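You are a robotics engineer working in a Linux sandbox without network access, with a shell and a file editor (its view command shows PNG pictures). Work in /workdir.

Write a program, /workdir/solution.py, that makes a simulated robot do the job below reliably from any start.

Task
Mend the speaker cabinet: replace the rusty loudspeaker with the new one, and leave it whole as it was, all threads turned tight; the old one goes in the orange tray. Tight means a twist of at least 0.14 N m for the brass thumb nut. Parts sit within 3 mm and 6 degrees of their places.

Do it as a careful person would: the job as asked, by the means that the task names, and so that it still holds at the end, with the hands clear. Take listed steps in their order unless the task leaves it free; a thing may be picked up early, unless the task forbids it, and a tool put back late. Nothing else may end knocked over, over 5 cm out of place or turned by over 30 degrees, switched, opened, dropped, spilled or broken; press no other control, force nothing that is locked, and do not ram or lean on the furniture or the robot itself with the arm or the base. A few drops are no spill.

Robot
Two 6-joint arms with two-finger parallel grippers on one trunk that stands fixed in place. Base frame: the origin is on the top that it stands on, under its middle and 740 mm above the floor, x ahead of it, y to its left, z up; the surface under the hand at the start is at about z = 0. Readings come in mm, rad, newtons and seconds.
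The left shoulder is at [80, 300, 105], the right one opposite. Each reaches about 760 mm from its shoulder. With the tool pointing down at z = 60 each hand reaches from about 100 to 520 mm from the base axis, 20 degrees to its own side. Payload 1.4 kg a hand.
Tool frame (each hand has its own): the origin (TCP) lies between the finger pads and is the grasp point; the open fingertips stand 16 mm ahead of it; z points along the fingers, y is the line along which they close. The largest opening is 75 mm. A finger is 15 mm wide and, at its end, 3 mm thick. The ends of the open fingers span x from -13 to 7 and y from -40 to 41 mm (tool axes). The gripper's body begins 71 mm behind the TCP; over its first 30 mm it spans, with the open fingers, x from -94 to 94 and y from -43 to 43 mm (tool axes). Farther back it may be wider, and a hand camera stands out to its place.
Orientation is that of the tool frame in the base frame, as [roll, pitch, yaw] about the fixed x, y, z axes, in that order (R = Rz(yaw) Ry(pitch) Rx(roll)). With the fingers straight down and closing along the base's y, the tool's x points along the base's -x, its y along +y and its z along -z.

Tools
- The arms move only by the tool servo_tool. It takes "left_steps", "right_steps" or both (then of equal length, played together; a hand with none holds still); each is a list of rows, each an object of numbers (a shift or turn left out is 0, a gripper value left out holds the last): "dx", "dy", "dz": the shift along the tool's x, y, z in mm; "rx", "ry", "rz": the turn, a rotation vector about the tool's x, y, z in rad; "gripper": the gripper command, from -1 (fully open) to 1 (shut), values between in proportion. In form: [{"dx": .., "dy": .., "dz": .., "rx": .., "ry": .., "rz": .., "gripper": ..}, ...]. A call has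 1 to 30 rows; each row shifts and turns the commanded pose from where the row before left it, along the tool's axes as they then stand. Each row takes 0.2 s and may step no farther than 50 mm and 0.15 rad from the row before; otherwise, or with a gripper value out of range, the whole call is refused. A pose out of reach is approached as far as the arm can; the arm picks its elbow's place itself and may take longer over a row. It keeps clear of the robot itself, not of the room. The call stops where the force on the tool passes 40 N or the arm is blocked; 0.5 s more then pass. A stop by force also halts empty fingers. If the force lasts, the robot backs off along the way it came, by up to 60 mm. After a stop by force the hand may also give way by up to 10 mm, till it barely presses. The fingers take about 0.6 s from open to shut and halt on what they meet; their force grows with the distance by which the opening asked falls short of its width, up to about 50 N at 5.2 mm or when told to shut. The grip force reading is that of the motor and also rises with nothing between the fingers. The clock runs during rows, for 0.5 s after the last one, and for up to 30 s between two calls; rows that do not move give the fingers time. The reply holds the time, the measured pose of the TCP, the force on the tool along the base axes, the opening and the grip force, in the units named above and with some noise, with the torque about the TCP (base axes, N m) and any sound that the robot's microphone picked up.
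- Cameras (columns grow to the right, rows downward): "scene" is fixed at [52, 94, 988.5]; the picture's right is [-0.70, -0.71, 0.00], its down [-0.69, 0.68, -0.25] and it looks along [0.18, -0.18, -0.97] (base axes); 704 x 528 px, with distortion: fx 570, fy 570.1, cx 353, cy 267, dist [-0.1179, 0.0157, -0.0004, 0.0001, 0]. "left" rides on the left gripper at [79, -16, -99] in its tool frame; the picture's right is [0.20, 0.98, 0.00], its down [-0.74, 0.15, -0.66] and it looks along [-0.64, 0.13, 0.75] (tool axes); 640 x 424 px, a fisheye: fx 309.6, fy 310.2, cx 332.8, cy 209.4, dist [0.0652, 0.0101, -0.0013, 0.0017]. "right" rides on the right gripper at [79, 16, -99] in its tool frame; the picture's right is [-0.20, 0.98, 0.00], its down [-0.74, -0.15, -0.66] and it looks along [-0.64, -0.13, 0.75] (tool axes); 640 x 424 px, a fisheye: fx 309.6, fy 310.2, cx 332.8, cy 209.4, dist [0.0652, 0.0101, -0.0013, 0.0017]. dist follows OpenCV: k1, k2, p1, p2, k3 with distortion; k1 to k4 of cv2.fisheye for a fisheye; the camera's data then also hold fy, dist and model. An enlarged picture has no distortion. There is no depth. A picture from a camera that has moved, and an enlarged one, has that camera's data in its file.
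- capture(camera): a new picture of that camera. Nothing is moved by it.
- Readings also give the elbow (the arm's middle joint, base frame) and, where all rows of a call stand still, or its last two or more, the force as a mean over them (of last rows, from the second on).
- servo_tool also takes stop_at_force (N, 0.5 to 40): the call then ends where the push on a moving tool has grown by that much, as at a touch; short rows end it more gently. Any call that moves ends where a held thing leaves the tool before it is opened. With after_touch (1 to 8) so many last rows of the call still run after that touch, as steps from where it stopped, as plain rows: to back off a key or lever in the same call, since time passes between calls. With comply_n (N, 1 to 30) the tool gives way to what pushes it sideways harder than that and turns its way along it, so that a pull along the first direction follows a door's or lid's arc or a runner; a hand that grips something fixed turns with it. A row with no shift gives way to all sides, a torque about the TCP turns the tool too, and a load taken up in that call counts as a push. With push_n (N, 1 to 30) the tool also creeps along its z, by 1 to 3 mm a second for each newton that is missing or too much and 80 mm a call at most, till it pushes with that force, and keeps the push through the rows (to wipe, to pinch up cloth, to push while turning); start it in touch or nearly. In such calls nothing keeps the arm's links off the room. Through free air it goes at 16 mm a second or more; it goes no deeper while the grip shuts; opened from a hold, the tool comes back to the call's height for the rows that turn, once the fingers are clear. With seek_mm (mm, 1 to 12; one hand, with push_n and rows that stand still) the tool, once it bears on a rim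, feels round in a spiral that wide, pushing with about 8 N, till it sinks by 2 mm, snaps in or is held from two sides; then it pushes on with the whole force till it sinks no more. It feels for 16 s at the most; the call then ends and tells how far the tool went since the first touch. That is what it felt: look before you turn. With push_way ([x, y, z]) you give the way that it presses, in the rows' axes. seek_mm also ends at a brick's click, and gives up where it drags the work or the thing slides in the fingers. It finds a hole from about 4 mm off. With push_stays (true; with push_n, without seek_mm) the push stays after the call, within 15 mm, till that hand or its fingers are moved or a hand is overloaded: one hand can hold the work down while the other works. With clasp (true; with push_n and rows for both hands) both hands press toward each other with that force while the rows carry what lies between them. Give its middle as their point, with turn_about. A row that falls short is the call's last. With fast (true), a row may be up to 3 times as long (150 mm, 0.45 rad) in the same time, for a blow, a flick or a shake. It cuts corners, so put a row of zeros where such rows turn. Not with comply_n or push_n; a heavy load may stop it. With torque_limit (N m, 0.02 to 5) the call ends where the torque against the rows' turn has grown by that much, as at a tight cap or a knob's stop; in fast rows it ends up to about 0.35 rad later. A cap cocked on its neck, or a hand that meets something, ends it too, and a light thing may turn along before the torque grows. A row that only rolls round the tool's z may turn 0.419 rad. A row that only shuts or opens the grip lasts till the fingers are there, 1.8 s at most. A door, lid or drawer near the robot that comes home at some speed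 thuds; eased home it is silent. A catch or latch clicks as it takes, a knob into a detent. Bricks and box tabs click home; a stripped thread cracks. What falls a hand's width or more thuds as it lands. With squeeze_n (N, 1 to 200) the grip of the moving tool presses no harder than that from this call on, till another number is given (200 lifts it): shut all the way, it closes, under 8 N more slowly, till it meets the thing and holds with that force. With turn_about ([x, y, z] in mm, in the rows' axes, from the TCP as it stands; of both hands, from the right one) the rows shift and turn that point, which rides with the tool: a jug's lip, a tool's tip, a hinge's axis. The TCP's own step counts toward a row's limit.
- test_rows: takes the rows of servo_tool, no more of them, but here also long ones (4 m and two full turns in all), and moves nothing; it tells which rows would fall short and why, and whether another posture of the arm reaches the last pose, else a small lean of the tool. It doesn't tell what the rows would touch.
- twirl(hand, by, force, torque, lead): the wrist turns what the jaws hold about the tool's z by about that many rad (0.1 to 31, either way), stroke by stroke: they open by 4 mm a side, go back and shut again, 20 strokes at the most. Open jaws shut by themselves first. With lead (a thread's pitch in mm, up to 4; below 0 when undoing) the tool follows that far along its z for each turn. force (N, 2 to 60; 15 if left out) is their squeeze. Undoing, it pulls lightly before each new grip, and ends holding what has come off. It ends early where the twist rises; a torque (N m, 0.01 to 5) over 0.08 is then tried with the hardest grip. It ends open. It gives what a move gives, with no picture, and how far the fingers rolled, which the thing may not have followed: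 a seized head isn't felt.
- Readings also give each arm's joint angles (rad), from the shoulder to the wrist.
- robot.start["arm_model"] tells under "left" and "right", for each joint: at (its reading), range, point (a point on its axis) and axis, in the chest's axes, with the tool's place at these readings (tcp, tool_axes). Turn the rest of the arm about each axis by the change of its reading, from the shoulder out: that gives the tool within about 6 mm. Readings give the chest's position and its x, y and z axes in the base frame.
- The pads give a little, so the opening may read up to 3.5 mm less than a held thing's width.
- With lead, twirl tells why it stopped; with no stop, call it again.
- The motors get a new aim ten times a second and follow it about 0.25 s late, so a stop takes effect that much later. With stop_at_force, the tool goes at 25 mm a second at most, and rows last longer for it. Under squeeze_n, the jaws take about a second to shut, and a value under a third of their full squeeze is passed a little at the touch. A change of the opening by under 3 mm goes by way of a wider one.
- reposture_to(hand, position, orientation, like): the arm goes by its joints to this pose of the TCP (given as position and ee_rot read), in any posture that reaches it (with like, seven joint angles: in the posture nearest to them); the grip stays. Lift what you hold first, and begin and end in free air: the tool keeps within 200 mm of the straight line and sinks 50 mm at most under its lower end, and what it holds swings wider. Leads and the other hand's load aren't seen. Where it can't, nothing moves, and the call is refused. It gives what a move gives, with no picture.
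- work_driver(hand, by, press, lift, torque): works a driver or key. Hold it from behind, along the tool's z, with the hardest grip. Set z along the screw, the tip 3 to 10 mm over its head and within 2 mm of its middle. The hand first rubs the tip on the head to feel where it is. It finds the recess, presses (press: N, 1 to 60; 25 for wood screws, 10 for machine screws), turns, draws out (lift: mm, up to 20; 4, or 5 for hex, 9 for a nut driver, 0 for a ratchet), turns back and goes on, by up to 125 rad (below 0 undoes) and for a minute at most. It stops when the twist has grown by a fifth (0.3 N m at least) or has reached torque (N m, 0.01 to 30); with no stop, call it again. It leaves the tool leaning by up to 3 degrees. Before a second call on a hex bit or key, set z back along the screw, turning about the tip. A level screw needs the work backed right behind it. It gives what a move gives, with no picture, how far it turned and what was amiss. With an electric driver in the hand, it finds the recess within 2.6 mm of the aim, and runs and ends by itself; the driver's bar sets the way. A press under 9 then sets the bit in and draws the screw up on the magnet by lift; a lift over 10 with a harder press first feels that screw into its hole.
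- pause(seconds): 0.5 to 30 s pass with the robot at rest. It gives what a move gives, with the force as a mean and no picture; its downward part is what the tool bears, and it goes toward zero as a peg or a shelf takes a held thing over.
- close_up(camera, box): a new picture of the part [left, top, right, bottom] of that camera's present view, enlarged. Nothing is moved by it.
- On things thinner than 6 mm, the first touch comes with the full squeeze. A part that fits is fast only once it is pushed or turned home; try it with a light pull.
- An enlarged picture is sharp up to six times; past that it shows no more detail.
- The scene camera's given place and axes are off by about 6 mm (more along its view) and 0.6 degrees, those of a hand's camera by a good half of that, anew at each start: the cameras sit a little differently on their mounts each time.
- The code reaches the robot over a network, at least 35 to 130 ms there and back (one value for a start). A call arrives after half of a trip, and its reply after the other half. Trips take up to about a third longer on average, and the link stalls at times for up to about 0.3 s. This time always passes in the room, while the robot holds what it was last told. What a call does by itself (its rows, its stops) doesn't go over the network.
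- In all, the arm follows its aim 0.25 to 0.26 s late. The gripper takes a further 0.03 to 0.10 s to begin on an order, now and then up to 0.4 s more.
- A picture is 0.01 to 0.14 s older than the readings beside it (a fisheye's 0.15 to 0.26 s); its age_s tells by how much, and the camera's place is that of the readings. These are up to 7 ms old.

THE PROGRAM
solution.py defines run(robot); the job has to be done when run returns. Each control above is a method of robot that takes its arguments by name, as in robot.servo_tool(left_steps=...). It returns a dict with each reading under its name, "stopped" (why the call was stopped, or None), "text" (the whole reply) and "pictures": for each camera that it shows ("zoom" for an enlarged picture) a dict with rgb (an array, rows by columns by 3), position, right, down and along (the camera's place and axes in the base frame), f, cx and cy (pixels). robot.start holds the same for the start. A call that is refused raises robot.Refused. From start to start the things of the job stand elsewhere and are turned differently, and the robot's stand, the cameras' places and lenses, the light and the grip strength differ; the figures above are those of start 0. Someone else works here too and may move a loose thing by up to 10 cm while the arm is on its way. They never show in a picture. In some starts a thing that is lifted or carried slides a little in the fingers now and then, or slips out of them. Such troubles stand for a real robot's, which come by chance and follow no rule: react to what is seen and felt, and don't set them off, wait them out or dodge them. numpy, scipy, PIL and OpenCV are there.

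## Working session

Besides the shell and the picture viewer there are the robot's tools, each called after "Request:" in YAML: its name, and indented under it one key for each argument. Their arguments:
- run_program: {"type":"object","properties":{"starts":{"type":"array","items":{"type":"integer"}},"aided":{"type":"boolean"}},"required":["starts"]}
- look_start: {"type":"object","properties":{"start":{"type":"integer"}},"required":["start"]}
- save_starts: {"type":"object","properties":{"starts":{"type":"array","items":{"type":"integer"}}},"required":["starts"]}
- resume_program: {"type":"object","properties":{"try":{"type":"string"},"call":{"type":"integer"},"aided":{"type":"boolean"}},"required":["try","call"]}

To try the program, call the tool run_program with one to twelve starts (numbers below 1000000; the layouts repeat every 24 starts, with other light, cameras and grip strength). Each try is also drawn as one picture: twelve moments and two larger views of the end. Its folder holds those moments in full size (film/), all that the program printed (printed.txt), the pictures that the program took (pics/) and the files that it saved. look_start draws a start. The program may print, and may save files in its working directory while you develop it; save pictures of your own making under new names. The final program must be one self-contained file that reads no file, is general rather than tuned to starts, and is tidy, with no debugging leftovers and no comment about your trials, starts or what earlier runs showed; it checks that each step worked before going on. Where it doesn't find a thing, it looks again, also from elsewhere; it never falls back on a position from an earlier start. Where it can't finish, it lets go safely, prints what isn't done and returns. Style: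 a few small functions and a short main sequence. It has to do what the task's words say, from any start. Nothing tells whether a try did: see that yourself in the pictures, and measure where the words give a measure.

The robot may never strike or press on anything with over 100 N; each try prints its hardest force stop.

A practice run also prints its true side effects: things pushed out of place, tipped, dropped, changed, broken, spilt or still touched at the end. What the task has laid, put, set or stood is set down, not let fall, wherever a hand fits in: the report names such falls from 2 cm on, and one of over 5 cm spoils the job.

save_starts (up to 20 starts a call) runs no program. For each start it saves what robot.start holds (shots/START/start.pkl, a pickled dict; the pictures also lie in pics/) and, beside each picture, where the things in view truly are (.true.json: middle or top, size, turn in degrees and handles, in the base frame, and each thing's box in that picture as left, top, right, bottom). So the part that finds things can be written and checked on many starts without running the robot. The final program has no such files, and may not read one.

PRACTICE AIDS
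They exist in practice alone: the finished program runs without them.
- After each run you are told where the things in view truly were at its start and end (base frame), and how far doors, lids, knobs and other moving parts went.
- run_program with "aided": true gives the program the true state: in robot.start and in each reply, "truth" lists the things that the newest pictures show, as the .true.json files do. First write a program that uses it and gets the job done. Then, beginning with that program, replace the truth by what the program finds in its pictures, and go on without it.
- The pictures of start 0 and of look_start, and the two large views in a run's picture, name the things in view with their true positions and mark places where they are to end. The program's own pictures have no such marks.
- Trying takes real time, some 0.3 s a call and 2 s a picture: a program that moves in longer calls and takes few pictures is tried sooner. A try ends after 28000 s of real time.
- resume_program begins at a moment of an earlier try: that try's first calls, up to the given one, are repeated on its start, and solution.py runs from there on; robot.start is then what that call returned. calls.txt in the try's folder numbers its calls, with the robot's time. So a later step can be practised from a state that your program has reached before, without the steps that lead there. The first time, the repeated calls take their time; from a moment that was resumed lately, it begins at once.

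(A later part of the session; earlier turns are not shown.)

View /workdir/runs/041_start170/film.png

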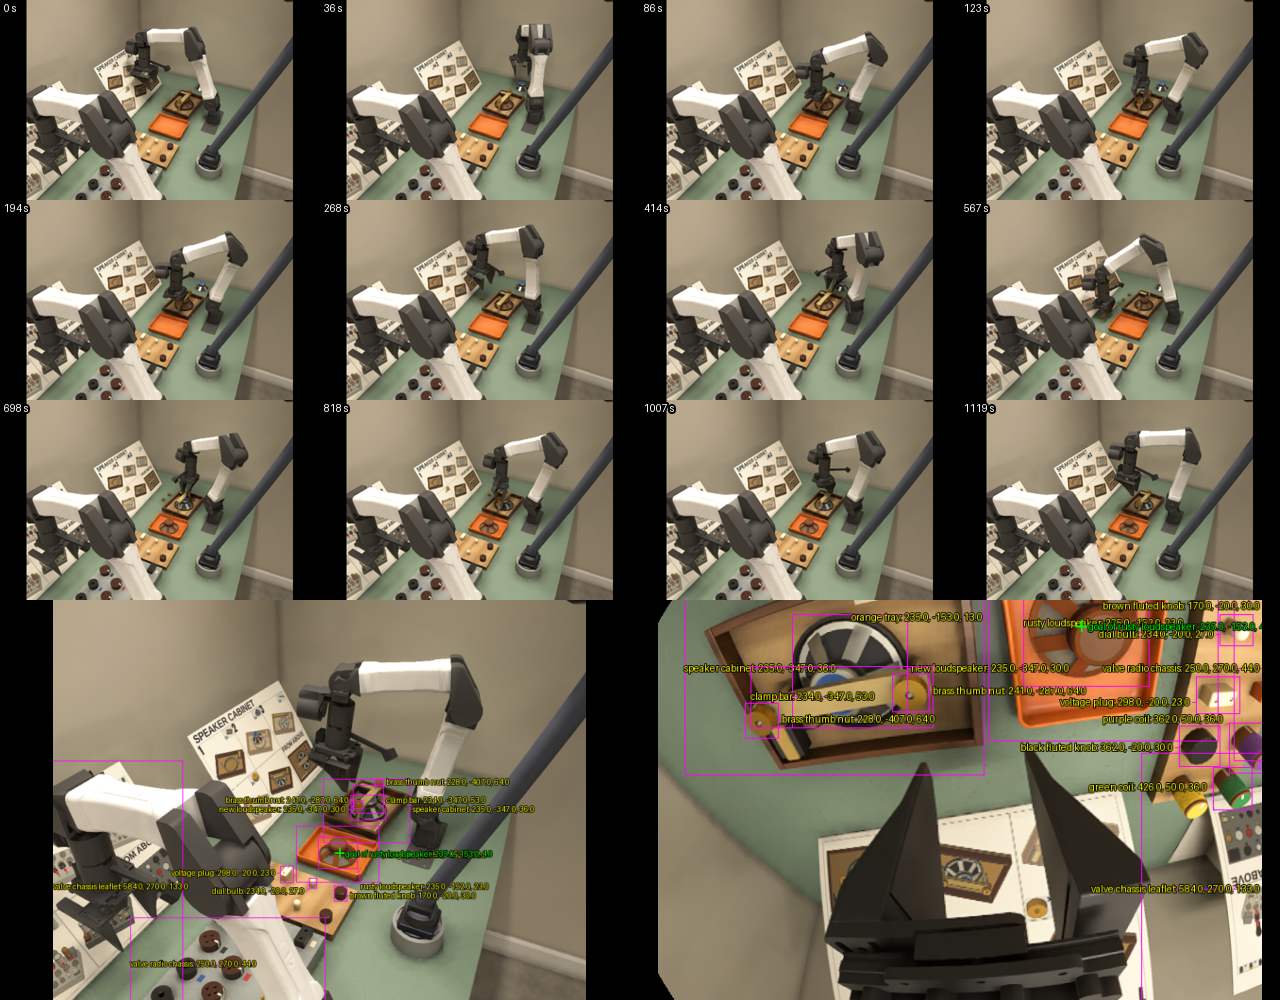

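View /workdir/runs/041_start174/film.png

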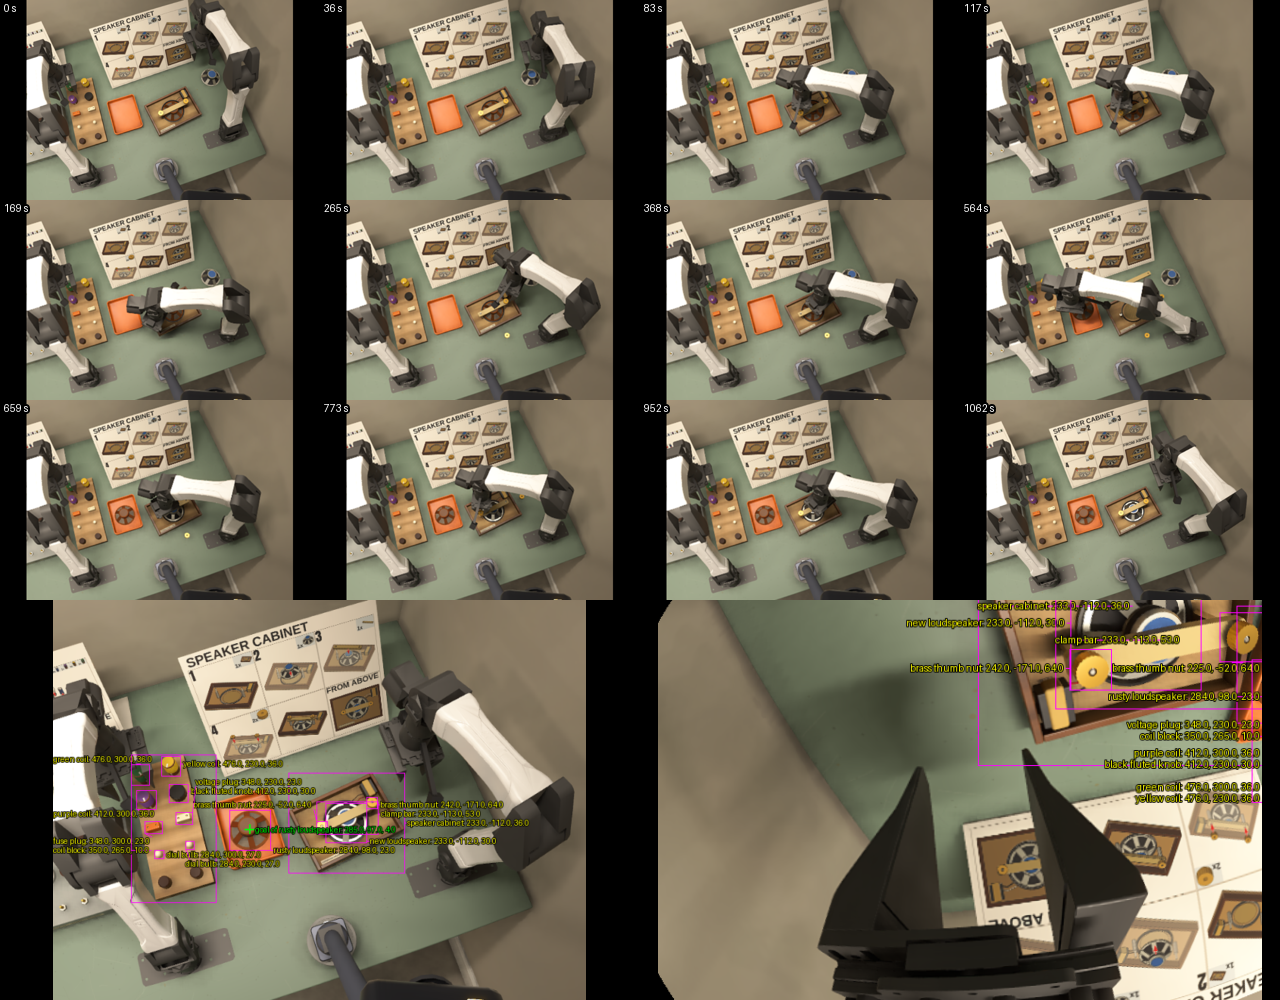

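Request:
run_program:
  starts: [176,177,178,179,180,181,182,183,184,185,186,187]

```text
start 176: the program ran to its end; ended at 1018 s after 884 calls; force stops 0; side effects: none; picture: runs/042_start176/film.png
truly, at the start (base frame, mm): speaker cabinet middle [386.0, -307.0, 36.0], turned -97.0 degrees; new loudspeaker middle [150.0, -505.0, 19.0], turned -53.0 degrees; clamp bar middle [386.0, -307.0, 53.0], turned -97.0 degrees; brass thumb nut middle [393.0, -247.0, 64.0], turned -97.0 degrees; brass thumb nut middle [379.0, -366.0, 64.0], turned -97.0 degrees; rusty loudspeaker middle [386.0, -307.0, 30.0], turned -97.0 degrees; orange tray top [285.0, -103.0, 4.0], turned -90.0 degrees; valve radio chassis middle [300.0, 320.0, 44.0], turned -90.0 degrees; purple coil middle [412.0, 100.0, 36.0], turned -80.0 degrees; loudspeaker leaflet middle [614.0, -334.0, 133.0], turned -90.0 degrees; fuse plug middle [348.0, 100.0, 23.0], turned -90.0 degrees; green coil middle [476.0, 100.0, 36.0], turned -65.0 degrees; valve chassis leaflet middle [634.0, 320.0, 133.0], turned -90.0 degrees; dial bulb middle [284.0, 100.0, 27.0], turned -90.0 degrees; orange tray middle [285.0, -103.0, 13.0], turned -90.0 degrees; coil block middle [350.0, 65.0, 10.0], turned -90.0 degrees
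truly, at the end (base frame, mm): speaker cabinet middle [388.0, -307.0, 36.0], turned -97.0 degrees; new loudspeaker middle [389.0, -307.0, 30.0], turned -33.0 degrees; clamp bar middle [388.0, -307.0, 53.0], turned -97.0 degrees; brass thumb nut middle [395.0, -247.0, 64.0], turned 64.0 degrees; brass thumb nut middle [380.0, -366.0, 64.0], turned 67.0 degrees; rusty loudspeaker middle [284.0, -103.0, 23.0], turned -135.0 degrees; orange tray top [285.0, -103.0, 4.0], turned -90.0 degrees; valve radio chassis middle [300.0, 320.0, 44.0], turned -90.0 degrees; orange tray middle [285.0, -103.0, 13.0], turned -90.0 degrees; purple coil middle [412.0, 100.0, 36.0], turned -80.0 degrees; fuse plug middle [348.0, 100.0, 23.0], turned -90.0 degrees; green coil middle [476.0, 100.0, 36.0], turned -65.0 degrees; valve chassis leaflet middle [634.0, 320.0, 133.0], turned -90.0 degrees; dial bulb middle [284.0, 100.0, 27.0], turned -90.0 degrees; coil block middle [350.0, 65.0, 10.0], turned -90.0 degrees; brown fluted knob middle [220.0, 100.0, 30.0], turned -90.0 degrees

start 177: the program ran to its end; ended at 1091 s after 1035 calls; force stops 0; side effects: none; picture: runs/042_start177/film.png
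truly, at the start (base frame, mm): speaker cabinet middle [306.0, -363.0, 36.0], turned -81.0 degrees; new loudspeaker middle [330.0, -579.0, 19.0], turned -165.0 degrees; clamp bar middle [306.0, -363.0, 53.0], turned -81.0 degrees; brass thumb nut middle [297.0, -304.0, 64.0], turned -81.0 degrees; brass thumb nut middle [315.0, -422.0, 64.0], turned -81.0 degrees; rusty loudspeaker middle [306.0, -363.0, 30.0], turned -81.0 degrees; orange tray top [285.0, -153.0, 4.0], turned -90.0 degrees; valve radio chassis middle [300.0, 270.0, 44.0], turned -90.0 degrees; valve chassis leaflet middle [634.0, 270.0, 133.0], turned -90.0 degrees; purple coil middle [412.0, 50.0, 36.0], turned -80.0 degrees; fuse plug middle [348.0, 50.0, 23.0], turned -90.0 degrees; green coil middle [476.0, 50.0, 36.0], turned -65.0 degrees; dial bulb middle [284.0, 50.0, 27.0], turned -90.0 degrees; coil block middle [350.0, 15.0, 10.0], turned -90.0 degrees; brown fluted knob middle [220.0, 50.0, 30.0], turned -90.0 degrees; black fluted knob middle [412.0, -20.0, 30.0], turned -90.0 degrees
truly, at the end (base frame, mm): speaker cabinet middle [308.0, -362.0, 36.0], turned -82.0 degrees; new loudspeaker middle [307.0, -362.0, 30.0], turned 40.0 degrees; clamp bar middle [307.0, -361.0, 53.0], turned -83.0 degrees; brass thumb nut middle [300.0, -303.0, 64.0], turned 36.0 degrees; brass thumb nut middle [316.0, -422.0, 64.0], turned 32.0 degrees; rusty loudspeaker middle [285.0, -154.0, 23.0], turned 45.0 degrees; orange tray top [285.0, -153.0, 4.0], turned -90.0 degrees; valve radio chassis middle [300.0, 270.0, 44.0], turned -90.0 degrees; orange tray middle [285.0, -153.0, 13.0], turned -90.0 degrees; valve chassis leaflet middle [634.0, 270.0, 133.0], turned -90.0 degrees; purple coil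 middle [412.0, 50.0, 36.0], turned -80.0 degrees; brown fluted knob middle [220.0, -20.0, 30.0], turned -90.0 degrees; dial bulb middle [284.0, -20.0, 27.0], turned -90.0 degrees; fuse plug middle [348.0, 50.0, 23.0], turned -90.0 degrees; green coil middle [476.0, 50.0, 36.0], turned -65.0 degrees; voltage plug middle [348.0, -20.0, 23.0], turned -90.0 degrees
Starting over: the thumb nut has moved
Starting over: something is in the way at the thumb nut
Starting over: a pose is out of reach
Starting over: the thumb nut doesn't sit in its place

start 178: the program ran to its end; ended at 1046 s after 883 calls; force stops 0; side effects: none; picture: runs/042_start178/film.png
truly, at the start (base frame, mm): speaker cabinet middle [320.0, -362.0, 36.0], turned -91.0 degrees; new loudspeaker middle [220.0, -574.0, 19.0], turned 45.0 degrees; clamp bar middle [320.0, -362.0, 53.0], turned -91.0 degrees; brass thumb nut middle [322.0, -302.0, 64.0], turned -91.0 degrees; brass thumb nut middle [319.0, -422.0, 64.0], turned -91.0 degrees; rusty loudspeaker middle [320.0, -362.0, 30.0], turned -91.0 degrees; orange tray top [285.0, -153.0, 4.0], turned -90.0 degrees; valve radio chassis middle [300.0, 270.0, 44.0], turned -90.0 degrees; loudspeaker leaflet middle [575.0, -406.0, 133.0], turned -99.0 degrees; orange tray middle [285.0, -153.0, 13.0], turned -90.0 degrees; valve chassis leaflet middle [634.0, 270.0, 133.0], turned -90.0 degrees; purple coil middle [412.0, 50.0, 36.0], turned -80.0 degrees; fuse plug middle [348.0, 50.0, 23.0], turned -90.0 degrees; green coil middle [476.0, 50.0, 36.0], turned -65.0 degrees; black fluted knob middle [412.0, -20.0, 30.0], turned -90.0 degrees; voltage plug middle [348.0, -20.0, 23.0], turned -90.0 degrees
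truly, at the end (base frame, mm): speaker cabinet middle [321.0, -361.0, 36.0], turned -91.0 degrees; new loudspeaker middle [320.0, -361.0, 30.0], turned 30.0 degrees; clamp bar middle [321.0, -360.0, 53.0], turned -91.0 degrees; brass thumb nut middle [322.0, -301.0, 64.0], turned 76.0 degrees; brass thumb nut middle [319.0, -421.0, 64.0], turned 75.0 degrees; rusty loudspeaker middle [284.0, -154.0, 23.0], turned 48.0 degrees; orange tray top [285.0, -153.0, 4.0], turned -90.0 degrees; valve radio chassis middle [300.0, 270.0, 44.0], turned -90.0 degrees; orange tray middle [285.0, -153.0, 13.0], turned -90.0 degrees; valve chassis leaflet middle [634.0, 270.0, 133.0], turned -90.0 degrees; purple coil middle [412.0, 50.0, 36.0], turned -80.0 degrees; brown fluted knob middle [220.0, -20.0, 30.0], turned -90.0 degrees; dial bulb middle [284.0, -20.0, 27.0], turned -90.0 degrees; fuse plug middle [348.0, 50.0, 23.0], turned -90.0 degrees; green coil middle [476.0, 50.0, 36.0], turned -65.0 degrees; voltage plug middle [348.0, -20.0, 23.0], turned -90.0 degrees

start 179: the program ran to its end; ended at 1083 s after 889 calls; force stops 0; side effects: none; picture: runs/042_start179/film.png
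truly, at the start (base frame, mm): speaker cabinet middle [367.0, -338.0, 36.0], turned -101.0 degrees; new loudspeaker middle [183.0, -535.0, 19.0], turned -128.0 degrees; clamp bar middle [367.0, -338.0, 53.0], turned -101.0 degrees; brass thumb nut middle [378.0, -279.0, 64.0], turned -101.0 degrees; brass thumb nut middle [356.0, -397.0, 64.0], turned -101.0 degrees; rusty loudspeaker middle [367.0, -338.0, 30.0], turned -101.0 degrees; orange tray top [285.0, -103.0, 4.0], turned -90.0 degrees; valve radio chassis middle [300.0, 320.0, 44.0], turned -90.0 degrees; loudspeaker leaflet middle [596.0, -314.0, 133.0], turned -88.0 degrees; purple coil middle [412.0, 100.0, 36.0], turned -80.0 degrees; fuse plug middle [348.0, 100.0, 23.0], turned -90.0 degrees; green coil middle [476.0, 100.0, 36.0], turned -65.0 degrees; valve chassis leaflet middle [634.0, 320.0, 133.0], turned -90.0 degrees; dial bulb middle [284.0, 100.0, 27.0], turned -90.0 degrees; orange tray middle [285.0, -103.0, 13.0], turned -90.0 degrees; coil block middle [350.0, 65.0, 10.0], turned -90.0 degrees
truly, at the end (base frame, mm): speaker cabinet middle [367.0, -338.0, 36.0], turned -101.0 degrees; new loudspeaker middle [366.0, -338.0, 30.0], turned -159.0 degrees; clamp bar middle [366.0, -338.0, 53.0], turned -101.0 degrees; brass thumb nut middle [378.0, -279.0, 64.0], turned 71.0 degrees; brass thumb nut middle [356.0, -397.0, 64.0], turned 62.0 degrees; rusty loudspeaker middle [285.0, -104.0, 23.0], turned -135.0 degrees; orange tray top [285.0, -103.0, 4.0], turned -90.0 degrees; valve radio chassis middle [300.0, 320.0, 44.0], turned -90.0 degrees; orange tray middle [285.0, -103.0, 13.0], turned -90.0 degrees; purple coil middle [412.0, 100.0, 36.0], turned -80.0 degrees; fuse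 plug middle [348.0, 100.0, 23.0], turned -90.0 degrees; green coil middle [476.0, 100.0, 36.0], turned -65.0 degrees; valve chassis leaflet middle [634.0, 320.0, 133.0], turned -90.0 degrees; dial bulb middle [284.0, 100.0, 27.0], turned -90.0 degrees; coil block middle [350.0, 65.0, 10.0], turned -90.0 degrees; brown fluted knob middle [220.0, 100.0, 30.0], turned -90.0 degrees

start 180: the program ran to its end; ended at 1048 s after 881 calls; force stops 0; side effects: none; picture: runs/042_start180/film.png
truly, at the start (base frame, mm): speaker cabinet middle [280.0, -359.0, 36.0], turned -91.0 degrees; new loudspeaker middle [281.0, -553.0, 19.0], turned 26.0 degrees; clamp bar middle [280.0, -359.0, 53.0], turned -91.0 degrees; brass thumb nut middle [281.0, -299.0, 64.0], turned -91.0 degrees; brass thumb nut middle [279.0, -419.0, 64.0], turned -91.0 degrees; rusty loudspeaker middle [280.0, -359.0, 30.0], turned -91.0 degrees; orange tray top [285.0, -153.0, 4.0], turned -90.0 degrees; valve radio chassis middle [300.0, 270.0, 44.0], turned -90.0 degrees; loudspeaker leaflet middle [494.0, -452.0, 133.0], turned -96.0 degrees; orange tray middle [285.0, -153.0, 13.0], turned -90.0 degrees; valve chassis leaflet middle [634.0, 270.0, 133.0], turned -90.0 degrees; purple coil middle [412.0, 50.0, 36.0], turned -80.0 degrees; fuse plug middle [348.0, 50.0, 23.0], turned -90.0 degrees; green coil middle [476.0, 50.0, 36.0], turned -65.0 degrees; dial bulb middle [284.0, 50.0, 27.0], turned -90.0 degrees; black fluted knob middle [412.0, -20.0, 30.0], turned -90.0 degrees
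truly, at the end (base frame, mm): speaker cabinet middle [282.0, -357.0, 36.0], turned -93.0 degrees; new loudspeaker middle [282.0, -357.0, 30.0], turned -33.0 degrees; clamp bar middle [282.0, -357.0, 53.0], turned -93.0 degrees; brass thumb nut middle [285.0, -297.0, 64.0], turned 75.0 degrees; brass thumb nut middle [279.0, -417.0, 64.0], turned 73.0 degrees; rusty loudspeaker middle [285.0, -153.0, 23.0], turned 44.0 degrees; orange tray top [285.0, -153.0, 4.0], turned -90.0 degrees; valve radio chassis middle [300.0, 270.0, 44.0], turned -90.0 degrees; orange tray middle [285.0, -153.0, 13.0], turned -90.0 degrees; valve chassis leaflet middle [634.0, 270.0, 133.0], turned -90.0 degrees; brown fluted knob middle [220.0, -20.0, 30.0], turned -90.0 degrees; purple coil middle [412.0, 50.0, 36.0], turned -80.0 degrees; dial bulb middle [284.0, -20.0, 27.0], turned -90.0 degrees; fuse plug middle [348.0, 50.0, 23.0], turned -90.0 degrees; green coil middle [476.0, 50.0, 36.0], turned -65.0 degrees; voltage plug middle [348.0, -20.0, 23.0], turned -90.0 degrees

start 181: the program ran to its end; ended at 1104 s after 983 calls; force stops 0; side effects: none; picture: runs/042_start181/film.png
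truly, at the start (base frame, mm): speaker cabinet middle [310.0, -299.0, 36.0], turned -93.0 degrees; new loudspeaker middle [284.0, -514.0, 19.0], turned 166.0 degrees; clamp bar middle [310.0, -299.0, 53.0], turned -93.0 degrees; brass thumb nut middle [313.0, -239.0, 64.0], turned -93.0 degrees; brass thumb nut middle [307.0, -359.0, 64.0], turned -93.0 degrees; rusty loudspeaker middle [310.0, -299.0, 30.0], turned -93.0 degrees; orange tray top [285.0, -103.0, 4.0], turned -90.0 degrees; valve radio chassis middle [300.0, 320.0, 44.0], turned -90.0 degrees; loudspeaker leaflet middle [582.0, -300.0, 133.0], turned -98.0 degrees; purple coil middle [412.0, 100.0, 36.0], turned -80.0 degrees; fuse plug middle [348.0, 100.0, 23.0], turned -90.0 degrees; green coil middle [476.0, 100.0, 36.0], turned -65.0 degrees; valve chassis leaflet middle [634.0, 320.0, 133.0], turned -90.0 degrees; dial bulb middle [284.0, 100.0, 27.0], turned -90.0 degrees; orange tray middle [285.0, -103.0, 13.0], turned -90.0 degrees; coil block middle [350.0, 65.0, 10.0], turned -90.0 degrees
truly, at the end (base frame, mm): speaker cabinet middle [312.0, -299.0, 36.0], turned -94.0 degrees; new loudspeaker middle [312.0, -298.0, 30.0], turned -94.0 degrees; clamp bar middle [312.0, -300.0, 53.0], turned -94.0 degrees; brass thumb nut middle [316.0, -239.0, 64.0], turned 63.0 degrees; brass thumb nut middle [308.0, -359.0, 64.0], turned 20.0 degrees; rusty loudspeaker middle [284.0, -104.0, 23.0], turned -135.0 degrees; orange tray top [285.0, -103.0, 4.0], turned -90.0 degrees; valve radio chassis middle [300.0, 320.0, 44.0], turned -90.0 degrees; orange tray middle [285.0, -103.0, 13.0], turned -90.0 degrees; purple coil middle [412.0, 100.0, 36.0], turned -80.0 degrees; fuse plug middle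 [348.0, 100.0, 23.0], turned -90.0 degrees; green coil middle [476.0, 100.0, 36.0], turned -65.0 degrees; valve chassis leaflet middle [634.0, 320.0, 133.0], turned -90.0 degrees; dial bulb middle [284.0, 100.0, 27.0], turned -90.0 degrees; coil block middle [350.0, 65.0, 10.0], turned -90.0 degrees; brown fluted knob middle [220.0, 100.0, 30.0], turned -90.0 degrees

start 182: the program ran to its end; ended at 1082 s after 883 calls; force stops 0; side effects: none; picture: runs/042_start182/film.png
truly, at the start (base frame, mm): speaker cabinet middle [242.0, -102.0, 36.0], turned -86.0 degrees; new loudspeaker middle [276.0, -350.0, 19.0], turned 91.0 degrees; clamp bar middle [242.0, -102.0, 53.0], turned -86.0 degrees; brass thumb nut middle [237.0, -42.0, 64.0], turned -86.0 degrees; brass thumb nut middle [246.0, -162.0, 64.0], turned -86.0 degrees; rusty loudspeaker middle [242.0, -102.0, 30.0], turned -86.0 degrees; orange tray top [285.0, 97.0, 4.0], turned -90.0 degrees; purple coil middle [412.0, 300.0, 36.0], turned -80.0 degrees; fuse plug middle [348.0, 300.0, 23.0], turned -90.0 degrees; green coil middle [476.0, 300.0, 36.0], turned -65.0 degrees; black fluted knob middle [412.0, 230.0, 30.0], turned -90.0 degrees; voltage plug middle [348.0, 230.0, 23.0], turned -90.0 degrees; yellow coil middle [476.0, 230.0, 36.0], turned -110.0 degrees; coil block middle [350.0, 265.0, 10.0], turned -90.0 degrees; dial bulb middle [284.0, 300.0, 27.0], turned -90.0 degrees; dial bulb middle [284.0, 230.0, 27.0], turned -90.0 degrees
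truly, at the end (base frame, mm): speaker cabinet middle [240.0, -103.0, 36.0], turned -86.0 degrees; new loudspeaker middle [240.0, -104.0, 30.0], turned 96.0 degrees; clamp bar middle [240.0, -103.0, 53.0], turned -86.0 degrees; brass thumb nut middle [236.0, -43.0, 64.0], turned 78.0 degrees; brass thumb nut middle [244.0, -163.0, 64.0], turned 85.0 degrees; rusty loudspeaker middle [285.0, 96.0, 23.0], turned -135.0 degrees; orange tray top [285.0, 97.0, 4.0], turned -90.0 degrees; purple coil middle [412.0, 300.0, 36.0], turned -80.0 degrees; fuse plug middle [348.0, 300.0, 23.0], turned -90.0 degrees; green coil middle [476.0, 300.0, 36.0], turned -65.0 degrees; black fluted knob middle [412.0, 230.0, 30.0], turned -90.0 degrees; voltage plug middle [348.0, 230.0, 23.0], turned -90.0 degrees; yellow coil middle [476.0, 230.0, 36.0], turned -110.0 degrees; coil block middle [350.0, 265.0, 10.0], turned -90.0 degrees; dial bulb middle [284.0, 300.0, 27.0], turned -90.0 degrees; dial bulb middle [284.0, 230.0, 27.0], turned -90.0 degrees

start 183: the program ran to its end; ended at 1057 s after 896 calls; force stops 0; side effects: none; picture: runs/042_start183/film.png
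truly, at the start (base frame, mm): speaker cabinet middle [254.0, -156.0, 36.0], turned -116.0 degrees; new loudspeaker middle [238.0, -372.0, 19.0], turned 159.0 degrees; clamp bar middle [254.0, -156.0, 53.0], turned -116.0 degrees; brass thumb nut middle [280.0, -102.0, 64.0], turned -116.0 degrees; brass thumb nut middle [227.0, -209.0, 64.0], turned -116.0 degrees; rusty loudspeaker middle [254.0, -156.0, 30.0], turned -116.0 degrees; orange tray top [285.0, 97.0, 4.0], turned -90.0 degrees; purple coil middle [412.0, 300.0, 36.0], turned -80.0 degrees; fuse plug middle [348.0, 300.0, 23.0], turned -90.0 degrees; green coil middle [476.0, 300.0, 36.0], turned -65.0 degrees; black fluted knob middle [412.0, 230.0, 30.0], turned -90.0 degrees; voltage plug middle [348.0, 230.0, 23.0], turned -90.0 degrees; yellow coil middle [476.0, 230.0, 36.0], turned -110.0 degrees; coil block middle [350.0, 265.0, 10.0], turned -90.0 degrees; dial bulb middle [284.0, 300.0, 27.0], turned -90.0 degrees; dial bulb middle [284.0, 230.0, 27.0], turned -90.0 degrees
truly, at the end (base frame, mm): speaker cabinet middle [254.0, -156.0, 36.0], turned -117.0 degrees; new loudspeaker middle [253.0, -156.0, 30.0], turned -173.0 degrees; clamp bar middle [253.0, -156.0, 53.0], turned -117.0 degrees; brass thumb nut middle [281.0, -102.0, 64.0], turned 2.0 degrees; brass thumb nut middle [227.0, -209.0, 64.0], turned 54.0 degrees; rusty loudspeaker middle [287.0, 98.0, 23.0], turned -135.0 degrees; orange tray top [285.0, 97.0, 4.0], turned -90.0 degrees; purple coil middle [412.0, 300.0, 36.0], turned -80.0 degrees; fuse plug middle [348.0, 300.0, 23.0], turned -90.0 degrees; green coil middle [476.0, 300.0, 36.0], turned -65.0 degrees; black fluted knob middle [412.0, 230.0, 30.0],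 turned -90.0 degrees; voltage plug middle [348.0, 230.0, 23.0], turned -90.0 degrees; yellow coil middle [476.0, 230.0, 36.0], turned -110.0 degrees; coil block middle [350.0, 265.0, 10.0], turned -90.0 degrees; dial bulb middle [284.0, 300.0, 27.0], turned -90.0 degrees; dial bulb middle [284.0, 230.0, 27.0], turned -90.0 degrees
Starting over: the clamp bar isn't where it was

start 184: the program ran to its end; ended at 1034 s after 887 calls; force stops 0; side effects: none; picture: runs/042_start184/film.png
truly, at the start (base frame, mm): speaker cabinet middle [211.0, -116.0, 36.0], turned -76.0 degrees; new loudspeaker middle [364.0, -330.0, 19.0], turned -82.0 degrees; clamp bar middle [211.0, -116.0, 53.0], turned -76.0 degrees; brass thumb nut middle [196.0, -57.0, 64.0], turned -76.0 degrees; brass thumb nut middle [225.0, -174.0, 64.0], turned -76.0 degrees; rusty loudspeaker middle [211.0, -116.0, 30.0], turned -76.0 degrees; orange tray top [285.0, 97.0, 4.0], turned -90.0 degrees; purple coil middle [412.0, 300.0, 36.0], turned -80.0 degrees; fuse plug middle [348.0, 300.0, 23.0], turned -90.0 degrees; green coil middle [476.0, 300.0, 36.0], turned -65.0 degrees; black fluted knob middle [412.0, 230.0, 30.0], turned -90.0 degrees; voltage plug middle [348.0, 230.0, 23.0], turned -90.0 degrees; yellow coil middle [476.0, 230.0, 36.0], turned -110.0 degrees; coil block middle [350.0, 265.0, 10.0], turned -90.0 degrees; dial bulb middle [284.0, 300.0, 27.0], turned -90.0 degrees; dial bulb middle [284.0, 230.0, 27.0], turned -90.0 degrees
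truly, at the end (base frame, mm): speaker cabinet middle [212.0, -116.0, 36.0], turned -76.0 degrees; new loudspeaker middle [211.0, -116.0, 30.0], turned -76.0 degrees; clamp bar middle [212.0, -117.0, 53.0], turned -76.0 degrees; brass thumb nut middle [197.0, -58.0, 64.0], turned 93.0 degrees; brass thumb nut middle [226.0, -174.0, 64.0], turned 87.0 degrees; rusty loudspeaker middle [286.0, 97.0, 23.0], turned -135.0 degrees; orange tray top [285.0, 97.0, 4.0], turned -90.0 degrees; purple coil middle [412.0, 300.0, 36.0], turned -80.0 degrees; fuse plug middle [348.0, 300.0, 23.0], turned -90.0 degrees; green coil middle [476.0, 300.0, 36.0], turned -65.0 degrees; black fluted knob middle [412.0, 230.0, 30.0], turned -90.0 degrees; voltage plug middle [348.0, 230.0, 23.0], turned -90.0 degrees; yellow coil middle [476.0, 230.0, 36.0], turned -110.0 degrees; coil block middle [350.0, 265.0, 10.0], turned -90.0 degrees; dial bulb middle [284.0, 300.0, 27.0], turned -90.0 degrees; dial bulb middle [284.0, 230.0, 27.0], turned -90.0 degrees

start 185: the program ran to its end; ended at 1047 s after 872 calls; force stops 0; side effects: none; picture: runs/042_start185/film.png
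truly, at the start (base frame, mm): speaker cabinet middle [315.0, -316.0, 36.0], turned -83.0 degrees; new loudspeaker middle [234.0, -508.0, 19.0], turned -116.0 degrees; clamp bar middle [315.0, -316.0, 53.0], turned -83.0 degrees; brass thumb nut middle [307.0, -257.0, 64.0], turned -83.0 degrees; brass thumb nut middle [323.0, -376.0, 64.0], turned -83.0 degrees; rusty loudspeaker middle [315.0, -316.0, 30.0], turned -83.0 degrees; orange tray top [235.0, -103.0, 4.0], turned -90.0 degrees; loudspeaker leaflet middle [531.0, -363.0, 133.0], turned -93.0 degrees; valve radio chassis middle [250.0, 320.0, 44.0], turned -90.0 degrees; valve chassis leaflet middle [584.0, 320.0, 133.0], turned -90.0 degrees; green coil middle [426.0, 100.0, 36.0], turned -65.0 degrees; purple coil middle [362.0, 100.0, 36.0], turned -80.0 degrees; fuse plug middle [298.0, 100.0, 23.0], turned -90.0 degrees; dial bulb middle [234.0, 100.0, 27.0], turned -90.0 degrees; coil block middle [300.0, 65.0, 10.0], turned -90.0 degrees; yellow coil middle [426.0, 30.0, 36.0], turned -110.0 degrees
truly, at the end (base frame, mm): speaker cabinet middle [317.0, -315.0, 36.0], turned -83.0 degrees; new loudspeaker middle [317.0, -315.0, 30.0], turned -83.0 degrees; clamp bar middle [317.0, -314.0, 53.0], turned -84.0 degrees; brass thumb nut middle [310.0, -255.0, 64.0], turned 38.0 degrees; brass thumb nut middle [324.0, -374.0, 64.0], turned 85.0 degrees; rusty loudspeaker middle [234.0, -103.0, 23.0], turned 45.0 degrees; orange tray top [235.0, -103.0, 4.0], turned -90.0 degrees; valve radio chassis middle [250.0, 320.0, 44.0], turned -90.0 degrees; valve chassis leaflet middle [584.0, 320.0, 133.0], turned -90.0 degrees; orange tray middle [235.0, -103.0, 13.0], turned -90.0 degrees; green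 coil middle [426.0, 100.0, 36.0], turned -65.0 degrees; purple coil middle [362.0, 100.0, 36.0], turned -80.0 degrees; fuse plug middle [298.0, 100.0, 23.0], turned -90.0 degrees; dial bulb middle [234.0, 100.0, 27.0], turned -90.0 degrees; coil block middle [300.0, 65.0, 10.0], turned -90.0 degrees; yellow coil middle [426.0, 30.0, 36.0], turned -110.0 degrees

start 186: the program ran to its end; ended at 1126 s after 963 calls; force stops 0; side effects: none; picture: runs/042_start186/film.png
truly, at the start (base frame, mm): speaker cabinet middle [346.0, -202.0, 36.0], turned -102.0 degrees; new loudspeaker middle [201.0, -398.0, 19.0], turned 67.0 degrees; clamp bar middle [346.0, -202.0, 53.0], turned -102.0 degrees; brass thumb nut middle [359.0, -143.0, 64.0], turned -102.0 degrees; brass thumb nut middle [334.0, -261.0, 64.0], turned -102.0 degrees; rusty loudspeaker middle [346.0, -202.0, 30.0], turned -102.0 degrees; orange tray top [285.0, -3.0, 4.0], turned -90.0 degrees; purple coil middle [412.0, 200.0, 36.0], turned -80.0 degrees; fuse plug middle [348.0, 200.0, 23.0], turned -90.0 degrees; green coil middle [476.0, 200.0, 36.0], turned -65.0 degrees; valve radio chassis middle [300.0, 420.0, 44.0], turned -90.0 degrees; dial bulb middle [284.0, 200.0, 27.0], turned -90.0 degrees; coil block middle [350.0, 165.0, 10.0], turned -90.0 degrees; black fluted knob middle [412.0, 130.0, 30.0], turned -90.0 degrees; voltage plug middle [348.0, 130.0, 23.0], turned -90.0 degrees; yellow coil middle [476.0, 130.0, 36.0], turned -110.0 degrees
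truly, at the end (base frame, mm): speaker cabinet middle [346.0, -202.0, 36.0], turned -102.0 degrees; new loudspeaker middle [346.0, -201.0, 30.0], turned -164.0 degrees; clamp bar middle [346.0, -202.0, 53.0], turned -102.0 degrees; brass thumb nut middle [359.0, -143.0, 64.0], turned 4.0 degrees; brass thumb nut middle [334.0, -261.0, 64.0], turned 59.0 degrees; rusty loudspeaker middle [285.0, -4.0, 23.0], turned -135.0 degrees; orange tray top [285.0, -3.0, 4.0], turned -90.0 degrees; purple coil middle [412.0, 200.0, 36.0], turned -80.0 degrees; fuse plug middle [348.0, 200.0, 23.0], turned -90.0 degrees; green coil middle [476.0, 200.0, 36.0], turned -65.0 degrees; valve radio chassis middle [300.0, 420.0, 44.0], turned -90.0 degrees; dial bulb middle [284.0, 200.0, 27.0], turned -90.0 degrees; coil block middle [350.0, 165.0, 10.0], turned -90.0 degrees; black fluted knob middle [412.0, 130.0, 30.0], turned -90.0 degrees; voltage plug middle [348.0, 130.0, 23.0], turned -90.0 degrees; yellow coil middle [476.0, 130.0, 36.0], turned -110.0 degrees
Starting over: the new loudspeaker doesn't sit in its place

start 187: the program ran to its end; ended at 1094 s after 900 calls; force stops 0; side effects: none; picture: runs/042_start187/film.png
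truly, at the start (base frame, mm): speaker cabinet middle [273.0, -292.0, 36.0], turned -93.0 degrees; new loudspeaker middle [152.0, -484.0, 19.0], turned -124.0 degrees; clamp bar middle [273.0, -292.0, 53.0], turned -93.0 degrees; brass thumb nut middle [276.0, -232.0, 64.0], turned -93.0 degrees; brass thumb nut middle [269.0, -352.0, 64.0], turned -93.0 degrees; rusty loudspeaker middle [273.0, -292.0, 30.0], turned -93.0 degrees; orange tray top [285.0, -103.0, 4.0], turned -90.0 degrees; valve radio chassis middle [300.0, 320.0, 44.0], turned -90.0 degrees; loudspeaker leaflet middle [534.0, -340.0, 133.0], turned -78.0 degrees; purple coil middle [412.0, 100.0, 36.0], turned -80.0 degrees; fuse plug middle [348.0, 100.0, 23.0], turned -90.0 degrees; green coil middle [476.0, 100.0, 36.0], turned -65.0 degrees; valve chassis leaflet middle [634.0, 320.0, 133.0], turned -90.0 degrees; dial bulb middle [284.0, 100.0, 27.0], turned -90.0 degrees; orange tray middle [285.0, -103.0, 13.0], turned -90.0 degrees; coil block middle [350.0, 65.0, 10.0], turned -90.0 degrees
truly, at the end (base frame, mm): speaker cabinet middle [274.0, -291.0, 36.0], turned -94.0 degrees; new loudspeaker middle [273.0, -292.0, 30.0], turned 26.0 degrees; clamp bar middle [274.0, -292.0, 53.0], turned -94.0 degrees; brass thumb nut middle [277.0, -231.0, 64.0], turned 71.0 degrees; brass thumb nut middle [270.0, -351.0, 64.0], turned 115.0 degrees; rusty loudspeaker middle [284.0, -103.0, 23.0], turned -135.0 degrees; orange tray top [285.0, -103.0, 4.0], turned -90.0 degrees; valve radio chassis middle [300.0, 320.0, 44.0], turned -90.0 degrees; orange tray middle [285.0, -103.0, 13.0], turned -90.0 degrees; purple coil middle [412.0, 100.0, 36.0], turned -80.0 degrees; fuse plug middle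 [348.0, 100.0, 23.0], turned -90.0 degrees; green coil middle [476.0, 100.0, 36.0], turned -65.0 degrees; valve chassis leaflet middle [634.0, 320.0, 133.0], turned -90.0 degrees; dial bulb middle [284.0, 100.0, 27.0], turned -90.0 degrees; coil block middle [350.0, 65.0, 10.0], turned -90.0 degrees; brown fluted knob middle [220.0, 100.0, 30.0], turned -90.0 degrees
Starting over: the sightings of the cabinet disagree
```

```bash
cd /workdir; grep -n -i "spoke\|sixfold\|six-fold\|symmetr\|rib" solution.py | head -40; sed -n 1,80p solution.py
```

```text
353:    def spoke_turn(self, frame):
354:        """How far a speaker's six spokes are turned from its frame's x."""
358:        spoke = facing * (light > np.mean(np.percentile(light[facing > 0], (15, 75))))
359:        return np.angle(spoke @ (ring[:, 0] + 1j * ring[:, 1]) ** 6) / 6
749:            frame = frame @ flat((0, 0, 0), view.spoke_turn(frame))
"""Swap the loudspeaker of a speaker cabinet with the right arm, guided by its hand camera.

Each thing is found by fitting its outline to the edges in a picture. The hand is lined up by moving and
looking in turn, so the errors of the soft arm drop out. Lengths are in mm, angles in rad, poses 4 x 4.
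"""
from contextlib import suppress
from dataclasses import dataclass
from functools import cache
from itertools import islice, product
from typing import Callable

import cv2
import numpy as np
from scipy.ndimage import gaussian_filter1d
from scipy.optimize import least_squares
from scipy.spatial.transform import Rotation

UP = np.array([0.0, 0.0, 1.0])
TIP = 14.5      # how far the fingertips stand ahead of the TCP
# In the hand's frame: the camera as it is meant to sit, and points that span the gripper's body.
MOUNT_AXES = [[-0.20265, -0.73818, -0.64344], [0.97925, -0.15268, -0.13326], [0.00013, -0.6571, 0.7538]]
MOUNT_PLACE = [79.0, 16.0, -99.4]
BODY = [(x, y, -68) for x in (-94, -45, 15) for y in (-43, 0, 43)] + [
    (-94, -43, -101), (-94, 43, -101), (96, 16, -99), (79, 33, -99), (79, -1, -99), (83, 16, -80)]
BRIGHT, RED, BRASS, BLUE, EITHER = range(5)     # colour channels; EITHER stands for an edge of any kind
ANY_COLOUR = np.float32([1, 0.6, 0, 0.6])       # the channels' weights in such an edge
CELL = 4.0                                      # the grid of the table's map
TABLE = np.moveaxis(np.mgrid[0:560:CELL, -800:240:CELL, 0:1], 0, -1)[:, :, 0]


class Trouble(Exception):
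    """The job can't go on."""


class Upset(Trouble):
    """Something slipped, moved or didn't fit: the step has to be begun again."""


# ---------------------------------------------------------------- poses

def pose(place=(0, 0, 0), turn=(0, 0, 0)):
    T = np.eye(4)
    turn = np.asarray(turn, float)
    T[:3, :3] = cv2.Rodrigues(turn)[0] if turn.ndim == 1 else Rotation.from_matrix(turn).as_matrix()
    T[:3, 3] = place
    return T


def inverse(T):
    out = np.eye(4)
    out[:3, :3] = T[:3, :3].T
    out[:3, 3] = -T[:3, :3].T @ T[:3, 3]
    return out


def apply(T, points):
    return np.asarray(points) @ T[:3, :3].T + T[:3, 3]


def turn_of(T):
    return Rotation.from_matrix(T[:3, :3]).as_rotvec()


def yaw_of(T):
    return np.arctan2(T[1, 0], T[0, 0])


def gap(A, B):
    """Shift and turn, in the outer axes, that take pose A to pose B."""
    return np.r_[B[:3, 3] - A[:3, 3], turn_of(B @ inverse(A))]


def apart(A, B):
    """The level distance between two poses."""
    return np.linalg.norm(B[:2, 3] - A[:2, 3])


def flat(place, yaw=0.0):
    return pose(place, yaw * UP)
```

```bash
cd /workdir; for d in runs/041_* runs/042_*; do cmp -s solution.py $d/solution.py && echo -n "same " || echo -n "DIFF($d) "; done; echo; grep -h "" runs/04[12]_*/printed.txt | sort | uniq -c; grep -l "" runs/04[12]_*/printed.txt | wc -l; grep -il "thud\|crack" runs/04[12]_*/calls.txt; head -c 600 runs/042_start177/calls.txt; echo; sed -n '/^def tighten/,/^def /p' solution.py | head -60; tail -75 solution.py
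```

```text
same same same same same same same same same same same same same same same same same same same same same same same same 
      1 Starting over: a pose is out of reach
      1 Starting over: something is in the way at the thumb nut
      1 Starting over: the clamp bar has moved
      1 Starting over: the clamp bar isn't where it was
      1 Starting over: the new loudspeaker doesn't sit in its place
      2 Starting over: the rusty loudspeaker slipped out of the fingers
      1 Starting over: the sightings of the cabinet disagree
      1 Starting over: the thumb nut doesn't sit in its place
      1 Starting over: the thumb nut has moved
      2 Starting over: the thumb nut slipped out of the fingers
9
1 4.9 s servo_tool
2 5.0 s capture
3 5.0 s close_up
4 7.5 s servo_tool
5 7.5 s capture
6 7.6 s close_up
7 9.6 s servo_tool
8 9.7 s capture
9 9.7 s close_up
10 14.0 s servo_tool
11 14.0 s capture
12 17.0 s servo_tool
13 17.0 s capture
14 19.4 s servo_tool
15 19.5 s capture
16 22.5 s servo_tool
17 22.6 s capture
18 28.3 s servo_tool
19 28.3 s capture
20 31.8 s servo_tool
21 31.9 s capture
22 33.8 s servo_tool
23 34.7 s servo_tool
24 36.3 s servo_tool
25 36.4 s capture
26 39.3 s servo_tool
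27 39.4 s capture
28 40.2 s servo_tool
29 41.2 s servo_tool
30 43.8 s servo_tool
31 43.8 s capture
32 46.4 s
def tighten(bench, nut, x, drag):
    """Turn on slowly, reading the twist; returns the most that the nut bore beyond the wrist's own drag."""
    arm, twists = bench.arm, [0, 0]
    take_nut(bench, nut, x, SWEEP, 50)
    frame = bench.cabinet.frame()
    height = (inverse(frame) @ arm.hand())[2, 3] - HOLD
    for angle in SWEEP - 0.05 * np.arange(1, 26):
        arm.move(frame @ on_stud(bench, x, height, angle))
        twists.append(arm.twist() - drag)
        if np.mean(twists[-3:]) > TIGHT + 0.1:
            break
    return np.convolve(twists, np.ones(3) / 3).max()


def screw_down(bench, nut, x):
        if not stroke(bench, x, SWEEP, -SWEEP, -1.5, torque_limit=0.12):
            drags.append(bench.arm.twist())
        elif heights[-1] < NUT_SEAT + 2.5 or len(heights) > 13:
            if tighten(bench, nut, x, np.median(drags)) > TIGHT + 0.05:
                return bench.arm.grip(34)
    park(bench, nut)
    raise Upset("a thumb nut doesn't run down its thread")


def stud(bench, x):
    return Place(bench.cabinet, turned((x, 0, THREAD_END), 8), entry=10.5, aim=0.5, within=4)


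def take_off(bench, nut, x):
    if bench.held is not nut:
        bench.find(nut)
        if arrived(nut, stud(bench, x)):
            unscrew(bench, nut, x)
    park(bench, nut)


def put_on(bench, nut, x):
    bring(bench, nut, stud(bench, x))
    screw_down(bench, nut, x)


# ---------------------------------------------------------------- the job

def persist(bench, step, *args):
    """Do a step, beginning it again after each upset, with the wrist turned another way."""
    for attempt, side in enumerate((0, 0, 0.8, -0.8, 0.4, -0.4, 1.2, -1.2, 0, 0.8, -0.8, 0)):
        bench.side = side
        try:
            if bench.held and attempt % 3 == 0:
                park(bench, bench.held)
            return step(bench, *args)
        except Upset as upset:
            print("Starting over:", upset)
    raise Trouble("it failed again and again")


def withdraw(bench):
    """Set down what is still held, on a free place or else straight below, and take the hand away."""
    arm = bench.arm
    with suppress(Trouble, arm.robot.Refused):
        if bench.held:
            put(bench, bench.parking(bench.held))
    with suppress(Trouble, arm.robot.Refused):
        if bench.held:
            lower(bench, raised(arm.hand(), -bench.held.lowest(arm.hand() @ bench.hold)))
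            let_go(bench)
        arm.grip(arm.opening() + PLAY)
        bench.travel(REST)


def run(robot):
    bench = Bench(robot)
    nuts = list(zip(bench.nuts, STUDS))
    in_tray = Place(bench.tray, turned(TRAY_FLOOR * UP, 8), entry=10, aim=2.5, within=14)
    in_seat = Place(bench.cabinet, turned(FLOOR * UP, 6), entry=9, aim=0.8, within=2.5)
    on_studs = Place(bench.cabinet, turned(BAR_SEAT * UP, 1), entry=24.5, aim=0.6, within=2.5)
    steps = [("look the table over", Bench.survey),
             *[("take off a thumb nut", take_off, *pair) for pair in nuts],
             ("take off the clamp bar", park, bench.bar),
             ("put the rusty loudspeaker in the tray", bring, bench.rusty, in_tray),
             ("seat the new loudspeaker", bring, bench.new, in_seat),
             ("put the clamp bar on", bring, bench.bar, on_studs),
             *[("screw a thumb nut tight", put_on, *pair) for pair in nuts]]
    try:
        while steps:
            persist(bench, *steps[0][1:])
            steps.pop(0)
    except Exception as trouble:
        print("Stopped: %s. Not done: %s." % (trouble, "; ".join(step[0] for step in steps)))
    withdraw(bench)
```

View /workdir/runs/042_start177/film.png

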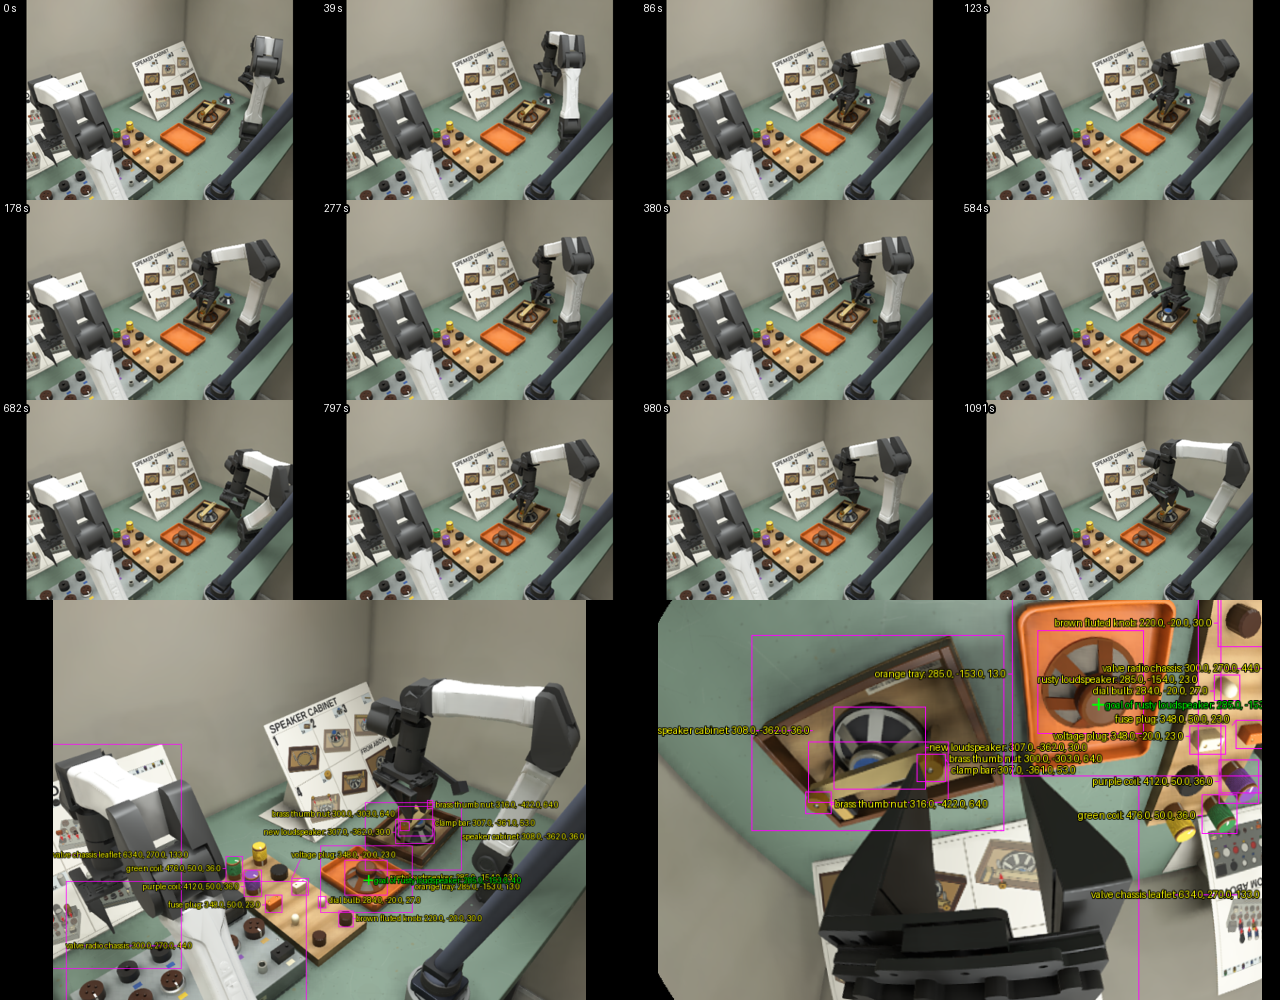

